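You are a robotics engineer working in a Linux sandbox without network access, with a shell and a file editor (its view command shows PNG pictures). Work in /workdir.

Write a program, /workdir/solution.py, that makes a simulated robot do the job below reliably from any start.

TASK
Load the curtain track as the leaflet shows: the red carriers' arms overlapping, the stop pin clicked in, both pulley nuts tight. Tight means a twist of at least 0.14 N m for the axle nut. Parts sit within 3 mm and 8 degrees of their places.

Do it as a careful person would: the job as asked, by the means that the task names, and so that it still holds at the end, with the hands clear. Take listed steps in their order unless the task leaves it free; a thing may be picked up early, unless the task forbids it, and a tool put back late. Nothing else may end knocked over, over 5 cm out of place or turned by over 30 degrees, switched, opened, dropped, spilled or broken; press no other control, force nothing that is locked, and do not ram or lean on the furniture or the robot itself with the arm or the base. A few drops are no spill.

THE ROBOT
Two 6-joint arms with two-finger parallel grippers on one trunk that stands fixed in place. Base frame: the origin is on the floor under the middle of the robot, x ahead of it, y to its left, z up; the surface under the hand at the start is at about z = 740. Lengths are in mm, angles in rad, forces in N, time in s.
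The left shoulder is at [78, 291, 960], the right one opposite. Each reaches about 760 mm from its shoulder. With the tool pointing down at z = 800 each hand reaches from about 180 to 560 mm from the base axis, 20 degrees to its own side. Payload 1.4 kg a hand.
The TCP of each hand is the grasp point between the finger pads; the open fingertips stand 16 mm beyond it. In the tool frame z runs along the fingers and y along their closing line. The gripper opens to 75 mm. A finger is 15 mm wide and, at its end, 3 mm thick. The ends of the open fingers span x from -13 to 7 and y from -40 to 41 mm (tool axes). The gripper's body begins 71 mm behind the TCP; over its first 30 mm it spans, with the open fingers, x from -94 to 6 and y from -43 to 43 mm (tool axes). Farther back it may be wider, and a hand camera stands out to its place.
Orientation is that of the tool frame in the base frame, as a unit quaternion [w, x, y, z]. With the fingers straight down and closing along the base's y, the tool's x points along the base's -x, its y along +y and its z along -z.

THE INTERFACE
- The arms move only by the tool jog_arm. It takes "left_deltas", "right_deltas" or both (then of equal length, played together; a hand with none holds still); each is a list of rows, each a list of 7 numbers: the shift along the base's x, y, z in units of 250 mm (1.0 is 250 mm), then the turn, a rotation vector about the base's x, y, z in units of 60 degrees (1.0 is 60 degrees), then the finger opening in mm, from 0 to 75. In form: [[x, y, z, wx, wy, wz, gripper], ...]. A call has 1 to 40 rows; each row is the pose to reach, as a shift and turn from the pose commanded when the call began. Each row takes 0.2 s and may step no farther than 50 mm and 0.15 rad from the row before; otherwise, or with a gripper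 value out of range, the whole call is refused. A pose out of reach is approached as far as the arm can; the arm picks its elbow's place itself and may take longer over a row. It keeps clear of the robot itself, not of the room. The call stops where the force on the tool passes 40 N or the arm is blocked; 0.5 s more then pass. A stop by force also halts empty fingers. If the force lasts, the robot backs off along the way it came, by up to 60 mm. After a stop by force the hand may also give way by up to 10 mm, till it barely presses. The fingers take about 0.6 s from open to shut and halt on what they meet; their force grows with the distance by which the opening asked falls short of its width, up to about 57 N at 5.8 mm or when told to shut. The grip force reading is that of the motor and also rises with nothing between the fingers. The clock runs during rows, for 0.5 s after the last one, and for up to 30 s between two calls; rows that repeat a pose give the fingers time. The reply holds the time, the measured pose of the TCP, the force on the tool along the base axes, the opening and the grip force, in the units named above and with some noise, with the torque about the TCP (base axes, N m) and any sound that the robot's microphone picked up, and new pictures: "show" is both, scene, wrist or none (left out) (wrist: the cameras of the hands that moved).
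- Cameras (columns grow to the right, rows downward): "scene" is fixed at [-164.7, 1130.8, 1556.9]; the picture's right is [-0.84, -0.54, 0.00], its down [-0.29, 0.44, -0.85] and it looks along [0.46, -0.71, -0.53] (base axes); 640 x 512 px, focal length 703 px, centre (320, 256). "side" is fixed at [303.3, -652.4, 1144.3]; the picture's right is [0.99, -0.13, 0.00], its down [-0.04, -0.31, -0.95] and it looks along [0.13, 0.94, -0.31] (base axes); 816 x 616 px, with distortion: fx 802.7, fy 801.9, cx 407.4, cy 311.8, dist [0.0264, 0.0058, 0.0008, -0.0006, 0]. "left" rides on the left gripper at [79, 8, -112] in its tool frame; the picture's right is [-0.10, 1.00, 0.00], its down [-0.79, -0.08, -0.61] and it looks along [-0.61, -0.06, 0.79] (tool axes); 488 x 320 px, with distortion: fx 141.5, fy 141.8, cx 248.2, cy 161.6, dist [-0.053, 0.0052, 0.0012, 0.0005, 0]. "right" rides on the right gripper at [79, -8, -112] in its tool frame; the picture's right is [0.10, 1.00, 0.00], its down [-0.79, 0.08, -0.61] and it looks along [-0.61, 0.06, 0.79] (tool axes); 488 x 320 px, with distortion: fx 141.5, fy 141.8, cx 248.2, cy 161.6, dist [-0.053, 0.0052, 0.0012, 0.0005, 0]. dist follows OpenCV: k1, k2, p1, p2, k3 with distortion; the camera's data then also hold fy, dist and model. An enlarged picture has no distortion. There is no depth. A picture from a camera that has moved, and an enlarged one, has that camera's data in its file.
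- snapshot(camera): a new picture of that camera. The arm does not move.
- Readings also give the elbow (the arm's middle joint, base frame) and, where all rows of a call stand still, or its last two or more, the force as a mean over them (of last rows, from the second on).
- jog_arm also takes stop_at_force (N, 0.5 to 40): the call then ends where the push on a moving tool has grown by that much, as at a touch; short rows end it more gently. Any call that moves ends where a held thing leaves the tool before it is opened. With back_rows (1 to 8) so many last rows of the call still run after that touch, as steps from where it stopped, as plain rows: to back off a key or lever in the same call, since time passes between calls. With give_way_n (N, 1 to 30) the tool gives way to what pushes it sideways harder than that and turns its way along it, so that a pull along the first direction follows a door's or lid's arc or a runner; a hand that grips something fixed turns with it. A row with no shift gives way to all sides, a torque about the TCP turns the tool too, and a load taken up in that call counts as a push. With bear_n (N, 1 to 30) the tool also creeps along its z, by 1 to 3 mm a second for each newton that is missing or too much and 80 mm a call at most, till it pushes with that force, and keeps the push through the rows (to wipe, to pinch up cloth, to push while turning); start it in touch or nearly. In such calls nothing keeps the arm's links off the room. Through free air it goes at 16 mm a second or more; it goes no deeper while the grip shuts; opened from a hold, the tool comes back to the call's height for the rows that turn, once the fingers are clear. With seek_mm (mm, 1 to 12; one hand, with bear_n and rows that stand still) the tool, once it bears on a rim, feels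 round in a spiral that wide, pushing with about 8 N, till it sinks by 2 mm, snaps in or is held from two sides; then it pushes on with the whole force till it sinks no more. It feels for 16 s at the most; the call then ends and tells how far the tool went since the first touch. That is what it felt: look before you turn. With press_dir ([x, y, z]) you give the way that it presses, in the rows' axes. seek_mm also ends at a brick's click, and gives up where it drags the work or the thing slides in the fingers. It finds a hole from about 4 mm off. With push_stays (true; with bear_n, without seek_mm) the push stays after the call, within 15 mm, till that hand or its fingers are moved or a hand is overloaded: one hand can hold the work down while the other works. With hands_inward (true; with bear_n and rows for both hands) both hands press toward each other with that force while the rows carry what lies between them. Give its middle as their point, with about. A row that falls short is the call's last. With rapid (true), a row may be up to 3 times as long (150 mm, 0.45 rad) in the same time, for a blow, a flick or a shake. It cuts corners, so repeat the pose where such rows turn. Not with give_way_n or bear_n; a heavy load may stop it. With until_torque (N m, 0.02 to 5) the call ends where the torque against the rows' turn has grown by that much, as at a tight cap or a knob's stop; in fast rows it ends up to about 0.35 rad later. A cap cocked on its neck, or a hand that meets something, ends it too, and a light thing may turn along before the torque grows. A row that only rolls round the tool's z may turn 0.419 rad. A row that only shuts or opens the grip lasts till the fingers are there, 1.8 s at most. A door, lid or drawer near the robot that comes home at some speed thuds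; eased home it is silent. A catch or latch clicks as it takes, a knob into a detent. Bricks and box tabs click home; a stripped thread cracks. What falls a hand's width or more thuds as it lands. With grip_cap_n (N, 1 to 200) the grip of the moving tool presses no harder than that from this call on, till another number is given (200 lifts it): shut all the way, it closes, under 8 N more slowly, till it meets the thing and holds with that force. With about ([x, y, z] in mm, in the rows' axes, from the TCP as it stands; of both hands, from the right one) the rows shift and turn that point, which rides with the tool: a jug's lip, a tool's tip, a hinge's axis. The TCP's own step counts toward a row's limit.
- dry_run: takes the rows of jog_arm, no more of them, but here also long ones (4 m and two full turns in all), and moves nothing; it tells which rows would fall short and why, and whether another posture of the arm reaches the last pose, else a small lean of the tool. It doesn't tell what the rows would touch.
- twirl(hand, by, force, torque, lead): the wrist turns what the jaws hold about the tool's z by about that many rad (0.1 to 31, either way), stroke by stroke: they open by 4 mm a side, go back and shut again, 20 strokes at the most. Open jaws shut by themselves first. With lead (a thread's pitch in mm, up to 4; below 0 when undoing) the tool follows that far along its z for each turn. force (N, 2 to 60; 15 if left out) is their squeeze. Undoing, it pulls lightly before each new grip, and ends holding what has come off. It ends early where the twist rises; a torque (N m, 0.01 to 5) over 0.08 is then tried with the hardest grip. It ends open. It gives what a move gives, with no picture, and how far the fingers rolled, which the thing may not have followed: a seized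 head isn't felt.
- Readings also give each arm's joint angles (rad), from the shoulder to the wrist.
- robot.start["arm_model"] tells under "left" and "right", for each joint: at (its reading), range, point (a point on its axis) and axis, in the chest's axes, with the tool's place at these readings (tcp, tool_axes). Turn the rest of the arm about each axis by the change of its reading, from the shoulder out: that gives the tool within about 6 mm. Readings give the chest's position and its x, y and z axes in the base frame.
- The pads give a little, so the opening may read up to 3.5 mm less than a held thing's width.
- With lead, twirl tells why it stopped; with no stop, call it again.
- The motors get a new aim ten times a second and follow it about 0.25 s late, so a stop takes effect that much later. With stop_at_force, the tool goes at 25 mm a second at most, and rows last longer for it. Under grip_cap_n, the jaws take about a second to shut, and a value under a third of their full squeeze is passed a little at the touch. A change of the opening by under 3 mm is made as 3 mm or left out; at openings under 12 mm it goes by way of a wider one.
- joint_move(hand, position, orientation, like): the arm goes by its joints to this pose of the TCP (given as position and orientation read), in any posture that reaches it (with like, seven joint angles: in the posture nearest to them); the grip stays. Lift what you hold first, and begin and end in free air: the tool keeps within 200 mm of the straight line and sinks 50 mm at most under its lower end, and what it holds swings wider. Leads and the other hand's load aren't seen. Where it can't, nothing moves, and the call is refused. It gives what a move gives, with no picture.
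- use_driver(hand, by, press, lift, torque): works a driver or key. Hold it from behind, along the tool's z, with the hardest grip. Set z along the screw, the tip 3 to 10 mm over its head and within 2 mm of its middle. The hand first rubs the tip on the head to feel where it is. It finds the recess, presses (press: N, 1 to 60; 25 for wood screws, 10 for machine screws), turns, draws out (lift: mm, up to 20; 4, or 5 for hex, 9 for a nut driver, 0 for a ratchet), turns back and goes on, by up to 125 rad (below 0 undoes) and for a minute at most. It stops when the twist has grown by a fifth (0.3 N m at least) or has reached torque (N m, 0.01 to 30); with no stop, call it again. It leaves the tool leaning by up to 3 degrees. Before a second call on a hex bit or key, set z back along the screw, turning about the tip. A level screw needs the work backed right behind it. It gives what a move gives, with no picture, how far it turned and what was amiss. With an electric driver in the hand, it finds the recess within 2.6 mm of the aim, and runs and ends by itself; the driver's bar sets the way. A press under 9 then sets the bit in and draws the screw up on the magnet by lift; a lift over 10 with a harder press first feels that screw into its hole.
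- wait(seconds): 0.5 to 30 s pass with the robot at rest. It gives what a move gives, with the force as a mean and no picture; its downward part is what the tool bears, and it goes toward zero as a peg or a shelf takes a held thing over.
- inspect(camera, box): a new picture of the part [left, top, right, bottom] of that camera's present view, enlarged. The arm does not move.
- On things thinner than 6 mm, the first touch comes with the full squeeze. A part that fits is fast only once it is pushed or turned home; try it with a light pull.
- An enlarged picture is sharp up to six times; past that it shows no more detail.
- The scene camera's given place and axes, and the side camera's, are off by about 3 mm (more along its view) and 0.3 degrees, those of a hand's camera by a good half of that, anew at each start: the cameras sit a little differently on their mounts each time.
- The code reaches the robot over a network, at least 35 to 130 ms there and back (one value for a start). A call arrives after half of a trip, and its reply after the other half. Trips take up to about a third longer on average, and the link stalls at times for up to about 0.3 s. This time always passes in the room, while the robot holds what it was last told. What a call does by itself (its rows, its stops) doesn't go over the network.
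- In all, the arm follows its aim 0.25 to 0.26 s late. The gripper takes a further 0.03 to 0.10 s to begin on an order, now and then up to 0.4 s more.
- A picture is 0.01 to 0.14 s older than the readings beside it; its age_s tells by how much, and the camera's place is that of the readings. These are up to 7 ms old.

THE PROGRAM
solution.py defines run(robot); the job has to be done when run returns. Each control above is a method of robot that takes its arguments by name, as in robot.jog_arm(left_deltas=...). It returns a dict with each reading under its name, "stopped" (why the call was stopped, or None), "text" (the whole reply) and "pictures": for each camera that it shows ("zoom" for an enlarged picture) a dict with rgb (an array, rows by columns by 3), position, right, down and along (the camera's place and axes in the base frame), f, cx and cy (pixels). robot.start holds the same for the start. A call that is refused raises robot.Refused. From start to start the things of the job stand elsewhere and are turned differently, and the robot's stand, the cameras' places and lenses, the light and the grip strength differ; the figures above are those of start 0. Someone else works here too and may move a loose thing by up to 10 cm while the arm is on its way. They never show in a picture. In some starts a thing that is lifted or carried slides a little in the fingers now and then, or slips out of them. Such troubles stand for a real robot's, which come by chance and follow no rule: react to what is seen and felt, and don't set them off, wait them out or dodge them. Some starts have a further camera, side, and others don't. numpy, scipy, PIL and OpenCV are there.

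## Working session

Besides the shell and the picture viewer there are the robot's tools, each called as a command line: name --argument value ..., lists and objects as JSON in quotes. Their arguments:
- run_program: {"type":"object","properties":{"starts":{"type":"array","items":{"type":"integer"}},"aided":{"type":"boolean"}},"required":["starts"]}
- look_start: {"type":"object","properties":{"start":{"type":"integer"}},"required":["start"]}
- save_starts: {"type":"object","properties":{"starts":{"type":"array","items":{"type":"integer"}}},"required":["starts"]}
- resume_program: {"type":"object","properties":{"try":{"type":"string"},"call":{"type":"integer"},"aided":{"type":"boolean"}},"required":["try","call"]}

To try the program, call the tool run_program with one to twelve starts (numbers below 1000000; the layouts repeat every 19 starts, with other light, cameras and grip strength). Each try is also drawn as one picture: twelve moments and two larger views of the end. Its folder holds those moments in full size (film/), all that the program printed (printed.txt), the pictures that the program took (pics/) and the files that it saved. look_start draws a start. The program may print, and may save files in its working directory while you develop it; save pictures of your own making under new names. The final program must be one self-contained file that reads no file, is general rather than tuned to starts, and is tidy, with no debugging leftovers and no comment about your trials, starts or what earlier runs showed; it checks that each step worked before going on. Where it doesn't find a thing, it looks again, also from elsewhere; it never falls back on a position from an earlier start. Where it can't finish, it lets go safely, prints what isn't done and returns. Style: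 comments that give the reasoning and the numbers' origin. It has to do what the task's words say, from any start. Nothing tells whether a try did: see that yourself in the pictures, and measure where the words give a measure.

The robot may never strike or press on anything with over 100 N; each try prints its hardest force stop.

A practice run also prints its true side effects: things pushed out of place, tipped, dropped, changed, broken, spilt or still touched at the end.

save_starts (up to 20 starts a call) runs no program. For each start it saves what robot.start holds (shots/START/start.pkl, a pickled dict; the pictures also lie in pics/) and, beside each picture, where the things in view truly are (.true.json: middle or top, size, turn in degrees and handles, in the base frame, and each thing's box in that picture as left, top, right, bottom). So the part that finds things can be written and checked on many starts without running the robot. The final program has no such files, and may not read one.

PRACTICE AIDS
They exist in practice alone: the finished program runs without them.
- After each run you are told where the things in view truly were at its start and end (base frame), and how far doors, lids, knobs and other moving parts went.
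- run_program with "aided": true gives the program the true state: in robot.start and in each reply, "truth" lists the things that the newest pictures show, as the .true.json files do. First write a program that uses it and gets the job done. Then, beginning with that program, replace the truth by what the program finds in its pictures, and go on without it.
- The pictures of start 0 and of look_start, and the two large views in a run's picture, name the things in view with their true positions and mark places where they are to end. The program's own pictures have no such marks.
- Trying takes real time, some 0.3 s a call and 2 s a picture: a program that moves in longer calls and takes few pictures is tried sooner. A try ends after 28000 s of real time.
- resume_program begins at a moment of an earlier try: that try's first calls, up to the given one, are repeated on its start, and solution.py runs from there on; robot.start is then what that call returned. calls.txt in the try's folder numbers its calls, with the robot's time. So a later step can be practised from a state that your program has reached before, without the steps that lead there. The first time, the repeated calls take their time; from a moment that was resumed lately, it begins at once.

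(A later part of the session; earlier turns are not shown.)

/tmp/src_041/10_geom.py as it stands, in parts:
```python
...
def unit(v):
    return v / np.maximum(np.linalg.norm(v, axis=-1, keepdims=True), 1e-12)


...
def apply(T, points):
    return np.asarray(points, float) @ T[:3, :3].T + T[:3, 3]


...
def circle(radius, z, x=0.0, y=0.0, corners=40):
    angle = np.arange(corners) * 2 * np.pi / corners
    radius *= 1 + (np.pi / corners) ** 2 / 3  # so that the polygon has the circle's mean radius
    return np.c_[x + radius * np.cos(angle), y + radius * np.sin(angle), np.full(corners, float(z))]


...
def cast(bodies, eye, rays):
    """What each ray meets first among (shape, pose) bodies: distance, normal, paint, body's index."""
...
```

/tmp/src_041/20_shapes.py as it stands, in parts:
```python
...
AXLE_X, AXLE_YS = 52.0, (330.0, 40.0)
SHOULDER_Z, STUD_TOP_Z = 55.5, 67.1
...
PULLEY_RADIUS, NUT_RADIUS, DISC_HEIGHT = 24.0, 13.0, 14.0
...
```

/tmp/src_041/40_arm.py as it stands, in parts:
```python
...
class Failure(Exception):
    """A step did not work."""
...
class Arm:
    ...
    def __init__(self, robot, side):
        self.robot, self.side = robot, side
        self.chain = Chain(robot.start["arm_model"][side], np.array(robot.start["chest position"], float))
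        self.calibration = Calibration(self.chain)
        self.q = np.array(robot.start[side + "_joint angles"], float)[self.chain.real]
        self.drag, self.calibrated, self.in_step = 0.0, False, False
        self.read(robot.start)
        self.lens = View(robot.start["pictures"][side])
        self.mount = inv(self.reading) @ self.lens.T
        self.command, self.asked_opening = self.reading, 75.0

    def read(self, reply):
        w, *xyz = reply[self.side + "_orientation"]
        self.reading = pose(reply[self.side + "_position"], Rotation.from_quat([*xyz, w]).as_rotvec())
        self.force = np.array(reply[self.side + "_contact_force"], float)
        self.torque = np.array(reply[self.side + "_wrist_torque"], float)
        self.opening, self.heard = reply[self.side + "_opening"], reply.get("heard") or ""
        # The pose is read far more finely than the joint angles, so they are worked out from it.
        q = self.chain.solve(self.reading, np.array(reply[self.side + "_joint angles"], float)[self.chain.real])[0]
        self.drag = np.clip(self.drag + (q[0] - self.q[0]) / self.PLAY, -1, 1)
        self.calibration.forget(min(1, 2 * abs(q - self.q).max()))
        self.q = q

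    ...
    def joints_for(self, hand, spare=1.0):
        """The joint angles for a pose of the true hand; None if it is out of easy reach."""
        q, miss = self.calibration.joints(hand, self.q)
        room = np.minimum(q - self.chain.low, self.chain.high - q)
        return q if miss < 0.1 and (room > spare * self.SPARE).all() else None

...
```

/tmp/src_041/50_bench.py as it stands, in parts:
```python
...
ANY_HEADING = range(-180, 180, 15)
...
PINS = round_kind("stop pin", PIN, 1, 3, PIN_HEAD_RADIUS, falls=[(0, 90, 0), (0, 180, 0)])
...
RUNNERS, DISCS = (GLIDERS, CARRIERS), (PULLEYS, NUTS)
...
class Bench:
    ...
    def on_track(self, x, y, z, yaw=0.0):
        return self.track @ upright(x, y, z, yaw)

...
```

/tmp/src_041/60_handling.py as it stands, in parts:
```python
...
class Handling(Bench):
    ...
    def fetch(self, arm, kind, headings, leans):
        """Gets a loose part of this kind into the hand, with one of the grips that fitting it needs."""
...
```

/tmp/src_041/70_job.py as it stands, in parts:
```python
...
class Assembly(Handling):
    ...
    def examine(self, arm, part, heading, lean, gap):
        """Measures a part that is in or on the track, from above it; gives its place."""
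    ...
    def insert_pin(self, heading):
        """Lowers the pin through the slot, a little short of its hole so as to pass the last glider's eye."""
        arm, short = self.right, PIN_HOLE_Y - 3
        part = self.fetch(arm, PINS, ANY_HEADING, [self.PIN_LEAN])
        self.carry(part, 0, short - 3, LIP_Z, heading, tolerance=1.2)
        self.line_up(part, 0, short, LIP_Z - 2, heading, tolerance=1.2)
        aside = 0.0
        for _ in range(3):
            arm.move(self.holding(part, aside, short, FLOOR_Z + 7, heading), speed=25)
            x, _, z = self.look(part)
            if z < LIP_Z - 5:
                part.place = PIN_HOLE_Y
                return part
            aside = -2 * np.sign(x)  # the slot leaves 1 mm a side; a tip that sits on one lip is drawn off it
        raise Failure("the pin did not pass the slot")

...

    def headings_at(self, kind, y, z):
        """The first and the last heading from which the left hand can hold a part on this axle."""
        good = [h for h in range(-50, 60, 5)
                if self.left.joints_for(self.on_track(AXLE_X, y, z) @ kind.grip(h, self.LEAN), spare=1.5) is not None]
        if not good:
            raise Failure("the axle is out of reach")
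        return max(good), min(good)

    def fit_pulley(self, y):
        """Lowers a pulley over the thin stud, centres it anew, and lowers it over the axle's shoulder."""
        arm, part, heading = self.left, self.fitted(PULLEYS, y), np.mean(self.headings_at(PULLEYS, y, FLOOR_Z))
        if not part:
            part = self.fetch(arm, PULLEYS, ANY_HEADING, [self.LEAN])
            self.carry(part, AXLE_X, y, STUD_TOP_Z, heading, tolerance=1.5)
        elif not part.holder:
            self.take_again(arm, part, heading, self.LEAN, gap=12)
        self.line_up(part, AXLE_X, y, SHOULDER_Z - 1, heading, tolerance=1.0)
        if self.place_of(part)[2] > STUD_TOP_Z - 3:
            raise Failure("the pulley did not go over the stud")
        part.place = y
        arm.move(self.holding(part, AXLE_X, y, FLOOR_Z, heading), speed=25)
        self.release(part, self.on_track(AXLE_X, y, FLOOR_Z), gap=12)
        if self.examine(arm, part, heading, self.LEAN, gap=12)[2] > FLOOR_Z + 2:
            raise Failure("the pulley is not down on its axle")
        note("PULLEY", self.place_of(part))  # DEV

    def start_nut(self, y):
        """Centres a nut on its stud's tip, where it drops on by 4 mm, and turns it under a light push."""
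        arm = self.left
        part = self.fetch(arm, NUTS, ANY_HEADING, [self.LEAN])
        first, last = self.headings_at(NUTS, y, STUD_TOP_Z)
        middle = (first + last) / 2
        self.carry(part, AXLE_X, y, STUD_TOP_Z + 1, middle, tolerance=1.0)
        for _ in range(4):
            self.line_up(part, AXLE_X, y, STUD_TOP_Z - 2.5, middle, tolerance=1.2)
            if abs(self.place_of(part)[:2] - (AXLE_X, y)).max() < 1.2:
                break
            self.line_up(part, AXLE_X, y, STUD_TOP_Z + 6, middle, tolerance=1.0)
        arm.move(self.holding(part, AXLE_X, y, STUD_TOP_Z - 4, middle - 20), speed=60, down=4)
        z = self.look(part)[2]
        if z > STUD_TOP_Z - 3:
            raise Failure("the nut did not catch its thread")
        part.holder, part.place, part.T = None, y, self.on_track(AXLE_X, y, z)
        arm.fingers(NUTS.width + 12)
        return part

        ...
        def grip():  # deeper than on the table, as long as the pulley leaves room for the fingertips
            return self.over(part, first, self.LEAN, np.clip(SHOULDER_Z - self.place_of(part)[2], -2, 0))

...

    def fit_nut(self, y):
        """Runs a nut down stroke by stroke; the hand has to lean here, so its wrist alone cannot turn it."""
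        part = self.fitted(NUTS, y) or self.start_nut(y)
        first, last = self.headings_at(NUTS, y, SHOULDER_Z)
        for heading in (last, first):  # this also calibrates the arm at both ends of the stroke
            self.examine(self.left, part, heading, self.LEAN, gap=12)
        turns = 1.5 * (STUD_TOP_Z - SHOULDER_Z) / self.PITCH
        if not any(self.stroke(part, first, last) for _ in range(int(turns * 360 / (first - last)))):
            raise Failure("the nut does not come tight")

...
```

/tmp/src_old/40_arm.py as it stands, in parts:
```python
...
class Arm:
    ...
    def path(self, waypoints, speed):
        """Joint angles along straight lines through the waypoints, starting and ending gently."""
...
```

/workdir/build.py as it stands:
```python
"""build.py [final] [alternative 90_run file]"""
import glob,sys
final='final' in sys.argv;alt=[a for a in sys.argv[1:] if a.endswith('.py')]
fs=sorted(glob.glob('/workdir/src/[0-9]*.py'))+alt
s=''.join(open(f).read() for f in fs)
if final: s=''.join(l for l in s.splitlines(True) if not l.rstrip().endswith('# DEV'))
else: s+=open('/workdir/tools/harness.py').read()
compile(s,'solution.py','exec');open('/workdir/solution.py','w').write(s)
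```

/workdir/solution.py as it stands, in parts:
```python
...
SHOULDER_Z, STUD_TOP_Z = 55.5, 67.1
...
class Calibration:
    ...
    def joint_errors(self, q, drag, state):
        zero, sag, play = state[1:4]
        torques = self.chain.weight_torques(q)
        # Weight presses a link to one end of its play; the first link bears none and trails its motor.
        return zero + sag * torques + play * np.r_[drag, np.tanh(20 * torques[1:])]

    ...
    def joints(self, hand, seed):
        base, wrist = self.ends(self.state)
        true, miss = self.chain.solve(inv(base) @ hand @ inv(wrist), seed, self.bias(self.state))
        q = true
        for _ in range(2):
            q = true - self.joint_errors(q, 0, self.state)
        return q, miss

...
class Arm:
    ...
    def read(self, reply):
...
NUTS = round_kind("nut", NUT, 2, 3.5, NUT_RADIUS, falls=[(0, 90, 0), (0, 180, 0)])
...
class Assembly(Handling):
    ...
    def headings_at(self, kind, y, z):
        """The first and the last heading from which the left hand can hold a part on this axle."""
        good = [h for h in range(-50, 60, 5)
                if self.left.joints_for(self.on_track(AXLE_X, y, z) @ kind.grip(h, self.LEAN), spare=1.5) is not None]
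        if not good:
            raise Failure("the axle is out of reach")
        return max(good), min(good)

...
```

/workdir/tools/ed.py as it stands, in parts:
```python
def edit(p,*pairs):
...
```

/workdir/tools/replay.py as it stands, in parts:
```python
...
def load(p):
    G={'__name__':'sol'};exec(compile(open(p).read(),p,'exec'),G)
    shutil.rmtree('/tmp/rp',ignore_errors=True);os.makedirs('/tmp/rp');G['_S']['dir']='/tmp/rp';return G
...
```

View /workdir/pics/m.png

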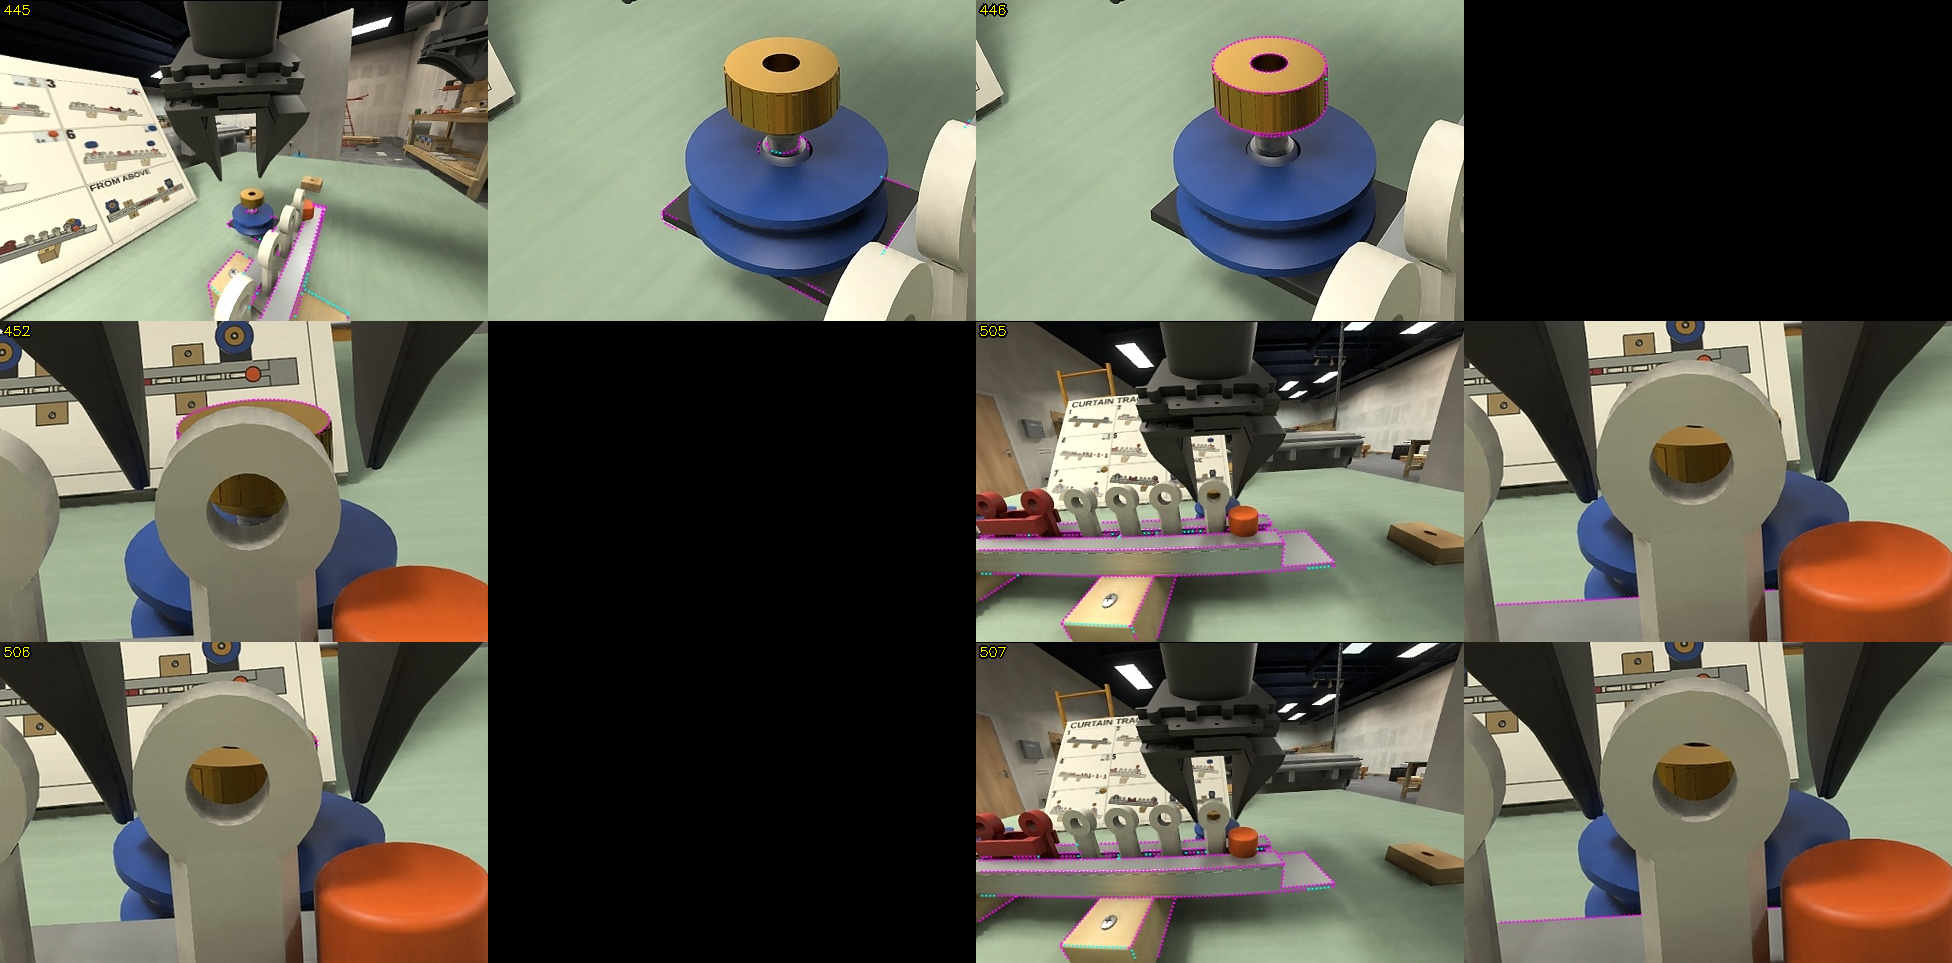

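```bash
cd /workdir && cat > /tmp/st.py <<'EOF'
import sys;sys.path.insert(0,'/workdir/tools')
from replay import *
np.set_printoptions(precision=3,suppress=True,linewidth=160)
G=load('/workdir/solution.py');globals().update({k:v for k,v in G.items() if not k.startswith('__') and k not in('R',)})
def state(run,n):
    job=G['restore'](run,n,None)
    for p in job.parts: p.shape=p.kind.shape
    return job
EOF
cat > /tmp/a.py <<'EOF'
exec(open('/tmp/st.py').read())
import re
n105=[int(l.split()[0]) for l in open('/workdir/runs/035_start105/dev.txt') if 'cannot follow' in l][0]
for run,n in(('041_start200',1034),('035_start105',n105),('038_start118',896)):
    job=state(run,n);a=job.left
    print(run,'q',a.q,'\n true',a.q+a.calibration.joint_errors(a.q,0,a.calibration.state),'\n',a.chain.low,a.chain.high, a.calibration.joints(a.hand,a.q))
    print(job.headings_at(NUTS,40,SHOULDER_Z),job.headings_at(NUTS,330,SHOULDER_Z))
for s in range(200,212):
    job=state('041_start%d'%s,1200);print(s,job.headings_at(NUTS,40,SHOULDER_Z),job.headings_at(NUTS,330,SHOULDER_Z))
EOF
python /tmp/a.py
```

```text
041_start200 q [ 0.276  1.176  0.57   0.866  1.188 -0.402] 
 true [ 0.283  1.181  0.581  0.812  1.217 -0.483] 
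 [-2.583 -1.536  0.24  -1.536  0.035 -2.059] [3.019 2.059 3.054 1.536 3.107 2.059] (array([ 0.278,  1.176,  0.57 ,  0.866,  1.188, -0.402]), np.float64(0.006060481003093249))
(5, -50) (55, -45)
035_start105 q [ 0.277  1.173  0.566  0.863  1.183 -0.401] 
 true [ 0.283  1.18   0.575  0.811  1.221 -0.478] 
 [-2.583 -1.536  0.24  -1.536  0.035 -2.059] [3.019 2.059 3.054 1.536 3.107 2.059] (array([ 0.279,  1.173,  0.565,  0.863,  1.183, -0.401]), np.float64(0.008665828907080961))
(10, -50) (55, -45)
038_start118 q [-0.409  1.447  0.413  1.051  0.747 -1.127] 
 true [-0.404  1.448  0.428  0.961  0.73  -1.162] 
 [-2.583 -1.536  0.24  -1.536  0.035 -2.059] [3.019 2.059 3.054 1.536 3.107 2.059] (array([-0.408,  1.447,  0.413,  1.051,  0.747, -1.127]), np.float64(0.0056757952416528114))
(10, -50) (55, -45)
200 (10, -50) (55, -45)
201 (20, -50) (55, -50)
202 (20, -50) (55, -50)
203 (25, -50) (55, -50)
204 (10, -50) (55, -45)
205 (25, -50) (55, -50)
206 (20, -50) (55, -50)
207 (30, -50) (55, -35)
208 (25, -50) (55, -50)
209 (25, -50) (55, -50)
210 (15, -50) (55, -45)
211 (25, -50) (55, -50)
```

```bash
cd /workdir && ls runs/041_start205; cat > /tmp/b.py <<'EOF'
import re
Y={200:(174,169),201:(196,148),202:(169,146),203:(165,120),204:(162,178),205:(165,199),206:(170,159),207:(162,144),208:(169,176),209:(148,157),210:(138,171),211:(179,136)}
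out=[]
for s,ys in Y.items():
    t=open(f'/workdir/runs/041_start{s}/dev.txt').read()
    for k,y in enumerate(ys):
        seg=t.split('STEP axle nut %d'%(k+1))[1].split('STEP')[0]
        S=re.findall(r'STROKE \[(.*)\] (\S+)',seg)
        out.append((y,s,k+1,len(S),' | '.join(a.replace('.0','') for a,z in S[-3:])))
for o in sorted(out): print(*o)
EOF
python /tmp/b.py
```

```text
calls.txt
dev.txt
film
film.png
fits
log.pkl
moves.pkl
pics
printed.txt
solution.py
states.pkl
120 203 2 30 4 4 4 2 4 2 6 7 8 5 4 3 5 | 4 5 5 5 9 12 20 24 20 24 14 22 37 | 4 26 40
136 211 2 29 9 5 3 5 5 2 0 7 3 6 5 8 7 | 5 -1 2 4 6 5 6 4 1 8 8 5 3 | 6 4 -1 8 8 9 15 23 22 36 34
138 210 1 21 -1 | 2 4 2 5 3 2 3 2 4 6 6 7 5 4 4 6 1 2 | 3 3 7 10 16 4 17 19 21 48 29
144 207 2 28 2 7 6 5 2 5 6 2 4 3 5 4 7 4 | 5 2 3 5 4 6 3 4 7 11 18 20 24 24 | 28 18 9 26
146 202 2 34 6 4 -2 4 4 5 5 2 4 5 2 | 6 2 1 7 0 5 3 5 4 8 14 | 13 20 19 10 21 34 34
148 201 2 32 3 5 4 2 10 4 3 5 3 1 6 2 | 6 1 1 2 4 9 20 19 10 20 14 47 | 28 55
148 209 1 21 1 | 3 2 8 6 7 5 4 4 6 4 2 6 3 5 3 3 4 6 | 3 1 1 3 1 11 12 18 22 11 20 24 29 32
157 209 2 29 2 4 3 0 4 2 6 5 5 0 3 3 4 | 6 5 3 2 8 4 0 5 7 5 6 5 7 | 2 4 5 3 10 14 17 9 13 25 24 32 32
159 206 2 32 5 3 -1 4 4 7 7 2 3 8 3 5 | 10 5 3 2 8 9 11 19 22 21 33 15 | 34 28
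162 204 1 22 5 4 3 6 1 3 6 4 1 2 5 1 2 6 1 9 6 | 6 0 5 5 0 10 7 4 4 0 8 5 2 8 2 5 0 | 5 6 2 8 11 18 13 16 20 20 42 38
162 207 1 25 -2 5 11 5 4 2 5 5 7 6 5 5 6 1 2 5 | 2 4 5 1 4 6 3 2 4 5 0 14 16 17 19 26 | 42 23 25 10 20 42
165 203 1 21 1 0 4 2 5 4 5 4 4 3 2 1 2 4 3 3 3 -1 | 4 3 2 7 6 7 10 5 10 4 5 3 3 5 1 5 4 1 | 5 -1 5 6 7 13 13 18 29 37
165 205 1 21 4 | 0 6 8 5 6 5 1 2 5 6 0 0 3 5 4 7 2 5 | 3 7 4 2 8 12 18 22 30 25 36
169 200 2 38 4 4 8 2 3 7 3 7 6 1 6 | 6 5 6 5 8 6 5 8 4 3 9 | 5 5 11 15 15 21 19 43 37
169 202 1 21 5 | 2 5 9 2 3 0 6 2 2 5 4 6 4 8 4 5 3 2 | 6 4 3 6 13 15 22 27 27
169 208 1 21 2 | 2 4 4 4 7 8 2 5 2 7 4 3 5 5 5 4 6 3 | 4 6 8 9 2 11 17 17 21 31 37
170 206 1 21 4 | 6 7 3 5 4 1 4 4 6 4 5 6 3 7 5 3 2 4 | 3 6 4 7 9 12 18 24 22 31 30
171 210 2 34 3 3 3 6 0 3 2 5 10 4 8 | 4 4 7 1 4 7 1 7 4 1 4 | 13 13 22 11 21 23 26 40
174 200 1 22 -3 | 2 0 4 6 6 8 3 3 0 3 3 6 5 2 4 4 3 | 4 5 0 6 11 19 20 27 41
176 208 2 29 6 0 4 4 6 6 2 4 6 7 5 6 6 | 1 0 4 5 5 5 4 5 3 0 5 6 4 | 5 2 5 4 7 12 17 24 28 33
178 204 2 34 4 0 6 -1 4 5 3 -2 6 -1 4 | -2 0 4 3 4 2 3 3 2 4 14 | 13 14 25 7 21 43 41
179 211 1 21 3 6 8 4 5 5 5 2 6 2 4 2 3 4 7 5 6 6 | 4 4 2 4 -1 4 2 3 4 2 9 5 5 5 3 4 2 2 | 4 3 4 7 7 16 14 19 25 26 15 16 37
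196 201 1 21 0 | 2 4 3 3 3 1 1 4 3 3 5 2 6 2 6 3 3 4 | 3 3 5 16 14 13 16 16 17 41 35
199 205 2 30 7 6 9 1 4 4 2 -1 3 4 4 6 5 | 4 5 4 1 3 5 2 6 13 12 13 25 24 | 26 29
```

```bash
cd /workdir && cat > /tmp/b.py <<'EOF'
import re,numpy as np
# (initial, final) for the nut fitted first (y=375) and second (y=85)
Y={'041_start200':((187,174),(198,169)),'041_start201':((214,196),(185,148)),'041_start202':((189,169),(180,146)),'041_start203':((189,165),(152,120)),'041_start204':((169,162),(200,178)),'041_start205':((197,165),(214,199)),'041_start206':((190,170),(195,159)),'041_start207':((190,162),(175,144)),'041_start208':((181,169),(203,176)),'041_start209':((184,148),(182,157)),'041_start210':((167,138),(189,171)),'041_start211':((199,179),(164,136)),
'037_start110':((197,164),(214,174)),'037_start104':((187,170),(184,166)),'037_start118':((177,152),(179,146)),'037_start115':((167,156),(189,178)),'037_start114':((184,158),(182,155)),'037_start112':((190,173),(175,134)),'037_start116':((199,175),(164,131)),'037_start117':((207,194),(204,184)),'037_start119':((148,123),(205,182)),'037_start120':((151,135),(174,145)),'037_start102':((171,148),(208,178))}
out=[]
for s,ys in Y.items():
    t=open(f'/workdir/runs/{s}/dev.txt').read()
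    for k,(y0,y) in enumerate(ys):
        seg=t.split('STEP axle nut %d'%(k+1))[1].split('STEP')[0]
        S=re.findall(r'STROKE \[(.*)\] (\S+)',seg)
        A=[float(x) for x in re.findall(r' AT \[.*\] (\S+)',seg)]
        out.append((round(y-y0-(A[-2]-A[0])),y-y0,s[-3:],k+1,' | '.join(a.replace('.0','') for a,z in S[-3:])[-48:]))
for o in sorted(out): print(*o)
print(np.std([o[:2] for o in out],0))
EOF
python /tmp/b.py
```

```text
-16 -40 110 2  6 | 5 -1 3 4 7 0 3 3 7 7 18 20 21 | 14 20 33 40
-7 -37 201 2  3 1 6 2 | 6 1 1 2 4 9 20 19 10 20 14 47 | 28 55
-5 -34 202 2  | 6 2 1 7 0 5 3 5 4 8 14 | 13 20 19 10 21 34 34
-5 -32 203 2  5 | 4 5 5 5 9 12 20 24 20 24 14 22 37 | 4 26 40
-4 -12 208 1  7 4 3 5 5 5 4 6 3 | 4 6 8 9 2 11 17 17 21 31 37
-3 -36 209 1 5 3 3 4 6 | 3 1 1 3 1 11 12 18 22 11 20 24 29 32
-3 -27 208 2 4 5 5 5 4 5 3 0 5 6 4 | 5 2 5 4 7 12 17 24 28 33
-3 -25 119 1  1 5 3 6 1 3 | 1 8 4 1 10 13 15 4 15 24 23 36 30
-3 -22 204 2  | -2 0 4 3 4 2 3 3 2 4 14 | 13 14 25 7 21 43 41
-3 -20 117 2 9 4 3 4 | 5 4 7 0 6 10 11 15 10 15 19 40 | 47 37
-2 -41 112 2  0 | 1 2 4 10 15 11 15 19 23 35 25 21 20 | 33 28
-2 -28 211 2  6 5 6 4 1 8 8 5 3 | 6 4 -1 8 8 9 15 23 22 36 34
-2 -27 114 2 5 5 4 5 6 5 | 2 7 6 4 12 16 17 22 16 18 19 37 26
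-2 -24 116 1  4 3 1 5 3 2 3 4 5 3 | 5 8 6 3 10 13 18 23 27 34
-2 -23 102 1 6 5 4 5 5 6 4 1 6 2 | 3 6 7 12 19 19 20 43 18 26
-2 -15 205 2 4 4 6 5 | 4 5 4 1 3 5 2 6 13 12 13 25 24 | 26 29
-2 -13 200 1 8 3 3 0 3 3 6 5 2 4 4 3 | 4 5 0 6 11 19 20 27 41
-1 -36 206 2 3 8 3 5 | 10 5 3 2 8 9 11 19 22 21 33 15 | 34 28
-1 -33 110 1 2 4 3 4 5 5 6 8 5 | -1 4 3 6 5 12 15 20 23 27 41
-1 -33 116 2 4 8 5 3 7 6 5 | -2 1 5 11 14 21 21 8 21 18 47 40
-1 -33 118 2  4 3 -1 2 2 | 0 5 6 4 4 5 10 13 20 18 21 | 46 27
-1 -30 102 2  4 4 | 3 2 3 3 2 6 5 3 3 2 10 | 15 9 19 19 27 30
-1 -25 118 1 5 5 3 8 4 4 4 | 6 0 6 11 13 21 24 24 31 22 10 31
-1 -25 209 2  5 7 5 6 5 7 | 2 4 5 3 10 14 17 9 13 25 24 32 32
-1 -20 202 1 6 2 2 5 4 6 4 8 4 5 3 2 | 6 4 3 6 13 15 22 27 27
-1 -20 206 1  4 5 6 3 7 5 3 2 4 | 3 6 4 7 9 12 18 24 22 31 30
-1 -20 211 1  5 5 3 4 2 2 | 4 3 4 7 7 16 14 19 25 26 15 16 37
-1 -13 117 1 4 3 3 7 3 4 4 6 0 | 7 6 2 1 12 11 14 21 22 30 37
0 -32 205 1  6 0 0 3 5 4 7 2 5 | 3 7 4 2 8 12 18 22 30 25 36
0 -29 120 2  6 2 5 | 4 5 4 5 3 2 5 12 16 13 17 23 | 19 32 36
0 -28 207 1 4 6 3 2 4 5 0 14 16 17 19 26 | 42 23 25 10 20 42
0 -24 203 1 10 4 5 3 3 5 1 5 4 1 | 5 -1 5 6 7 13 13 18 29 37
0 -23 119 2 7 6 3 3 4 7 8 5 4 2 | 8 7 5 3 6 8 17 16 17 27 40
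0 -18 201 1  5 2 6 2 6 3 3 4 | 3 3 5 16 14 13 16 16 17 41 35
0 -18 210 2  4 4 7 1 4 7 1 7 4 1 4 | 13 13 22 11 21 23 26 40
0 -17 104 1  7 3 8 3 5 2 5 3 2 1 5 | 3 3 -1 2 10 18 20 27 28
0 -17 112 1 30 | 27 | 17 10 17 41 34
0 -16 120 1 1 | 5 | 5 8 2 7 12 10 14 20 26 38
0 -11 115 1 3 3 2 7 1 0 5 | 5 3 3 10 18 11 21 25 20 13 33 46
0 -11 115 2  5 6 | 2 3 4 7 2 4 1 3 2 6 9 | 19 22 11 13 26 27
1 -29 210 1 6 6 7 5 4 4 6 1 2 | 3 3 7 10 16 4 17 19 21 48 29
1 -26 114 1 4 6 3 1 6 3 5 5 7 | 2 1 4 7 9 7 9 18 19 23 30 38
1 -18 104 2 1 3 4 5 0 -1 3 3 7 | 5 4 4 7 9 15 13 21 20 42 30
1 -7 204 1  8 5 2 8 2 5 0 | 5 6 2 8 11 18 13 16 20 20 42 38
2 -31 207 2  | 5 2 3 5 4 6 3 4 7 11 18 20 24 24 | 28 18 9 26
2 -29 200 2 6 5 6 5 8 6 5 8 4 3 9 | 5 5 11 15 15 21 19 43 37
[2.81108056 8.22440464]
```

```bash
cd /workdir && cat > /tmp/e1.py <<'EOF'
import sys;sys.path.insert(0,'/workdir/tools')
from ed import edit
edit('src/70_job.py',
("    def headings_at(self, kind, y, z):","    def fit_pulley(",'''    def headings_at(self, kind, y, z):
        """The headings from which the left hand can hold a part on this axle."""
        seat = self.on_track(AXLE_X, y, z)
        headings = [heading for heading in range(-50, 60, 5)
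                    if self.left.joints_for(seat @ kind.grip(heading, self.LEAN), spare=1.5) is not None]
        if not headings:
            raise Failure("the axle is out of reach")
        return headings

'''),
('''        first, last = self.headings_at(NUTS, y, STUD_TOP_Z)
        middle = (first + last) / 2
''','''        middle = np.mean(self.headings_at(NUTS, y, STUD_TOP_Z))
'''),
('''    def fit_nut(self, y):''','''    def sees_nut(self, y, heading):
        """Whether a good part of a seated nut shows to a hand so headed, past the runners' eyes."""
        seat, runners = self.on_track(AXLE_X, y, SHOULDER_Z), [p.body for p in self.parts if p.kind in RUNNERS]
        eye = (seat @ NUTS.grip(heading, self.LEAN) @ self.left.mount)[:3, 3]
        met = cast(runners, eye, unit(apply(seat, circle(NUT_RADIUS, DISC_HEIGHT)) - eye))[3]
        return (met < 0).mean() > 0.3

    def fit_nut(self, y):'''),
("        first, last = self.headings_at(NUTS, y, SHOULDER_Z)\n","        turns = 1.5",'''        # Looking from both ends of the stroke calibrates the arm there.
        last = min(self.headings_at(NUTS, y, SHOULDER_Z))
        self.examine(self.left, part, last, self.LEAN, gap=12)
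        first = max(self.headings_at(NUTS, y, SHOULDER_Z), key=lambda heading: (self.sees_nut(y, heading), heading))
        self.examine(self.left, part, first, self.LEAN, gap=12)
'''),
('''        part = self.fetch(arm, PINS, ANY_HEADING, [self.PIN_LEAN])
''','''        part, arm.heard = self.fetch(arm, PINS, ANY_HEADING, [self.PIN_LEAN]), ""
'''))
edit('src/40_arm.py',
('''        self.drag, self.calibrated, self.in_step = 0.0, False, False
''','''        self.drag = 0.0  # where in its play the first joint is, from -1 to 1
        self.heard = ""  # the sounds picked up so far
        self.calibrated, self.in_step = False, False
'''),
('''        self.opening, self.heard = reply[self.side + "_opening"], reply.get("heard") or ""
''','''        self.opening = reply[self.side + "_opening"]
        self.heard += reply.get("heard") or ""
'''))
EOF
python /tmp/e1.py && python build.py && cat > /tmp/a.py <<'EOF'
exec(open('/tmp/st.py').read())
job=state('041_start200',1200)
for y in (40,330): print([h for h in range(-50,60,5) if not job.sees_nut(y,h)])
L=pickle.load(open('/workdir/runs/041_start203/log.pkl','rb'))
print([(i,l[2]['heard']) for i,l in enumerate(L) if isinstance(l[2],dict) and l[2].get('heard')])
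EOF
python /tmp/a.py
```

```text
[-30, -25, 0, 5]
[-15, -10, 20, 25]
[(606, 'snap')]
```

```bash
cd /workdir && python build.py final && awk 'length>118{print FILENAME":"FNR": "length": "$0}' solution.py | cut -c1-170; python - <<'EOF'
import ast,re,collections
s=open('/workdir/solution.py').read();t=ast.parse(s)
names=collections.Counter(re.findall(r'[A-Za-z_]\w*',s))
for n in ast.walk(t):
    if isinstance(n,(ast.FunctionDef,ast.ClassDef)) and names[n.name]<2: print('unused',n.name)
    if isinstance(n,ast.Name) and isinstance(n.ctx,ast.Store) and names[n.id]<2: print('unused',n.id)
    if isinstance(n,ast.Attribute) and isinstance(n.ctx,ast.Store) and len(re.findall(r'\.'+n.attr+r'\b',s))<2: print('unused attr',n.attr)
    if isinstance(n,ast.FunctionDef):
        loads={x.id for x in ast.walk(n) if isinstance(x,ast.Name) and isinstance(x.ctx,ast.Load)}
        for v in {x.id for x in ast.walk(n) if isinstance(x,ast.Name) and isinstance(x.ctx,ast.Store)}|{a.arg for a in n.args.args}:
            if v not in loads and v not in('_','self'): print('unused local',n.name,v)
print(len(s.splitlines()))
EOF
python -m pyflakes solution.py 2>&1 | head
```

```text
solution.py:946: 119:             step = min(choices, key=lambda s: ((J @ s - miss) ** 2).sum() + ((J * self.SCATTER * (s != 0)) ** 2).sum())
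solution.py:1111: 123:         rough = locate(views[:1], TRACK, guesses, doubt, 60 if wide else 9, in_the_way(self.track), tries=8 if wide else 2)
solution.py:1133: 119:         if part.kind is NUTS and part.place is None and abs(part.T[2, 2]) > 0.7:  # its collar shows only from close by
solution.py:1135: 120:             part.T = max(ways_up, key=lambda T: locate([view], NUT, [T], along_table(T, FALLEN), reach, others).support)
solution.py:1195: 119:         return all(shape.distance(apply(inv(T), joint), 58) >= 58 for shape, T in self.bodies(but=[self.held_by(arm)]))
solution.py:1211: 121:             passes = [between(*leg, share) for leg in zip([A, *way], way) for share in np.linspace(0, 1, 24 // len(way))]
solution.py:1263: 120:         """Looks for parts that stand on the table and, if thorough, for any that have fallen over or onto something."""
solution.py:1349: 120:         return max([np.zeros(3), *(by for length in (8, 16, 28, 45) for by in circle(length, 0, corners=8))], key=merit)
solution.py:1433: 122:         T = self.place_for(arm, part, grip, [*self.ways_to_stand(part, grip, headings), *self.ways_to_lie(part), hanging])
solution.py:1452: 120:             touches += [(inner[(inner @ way).argmax()], 0, 2 * margin) for way in circle(1, 0, corners=8) if len(inner)]
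solution.py:1513: 119:                          self.grips_for(helper, part, part.kind.headings, (25, 20, 30, 10, 40, 0, 50), least_room=-1)):
solution.py:1574: 124:         return self.on_track(x, y, z) @ pose(turn=(pitch, 0, 0)) @ upright(0, 0, 0, heading * DEG - own) @ inv(part.in_hand)
unused __len__
unused attr force
unused attr edge
unused attr share
unused attr paints
1906
python3.13: No module named pyflakes
```

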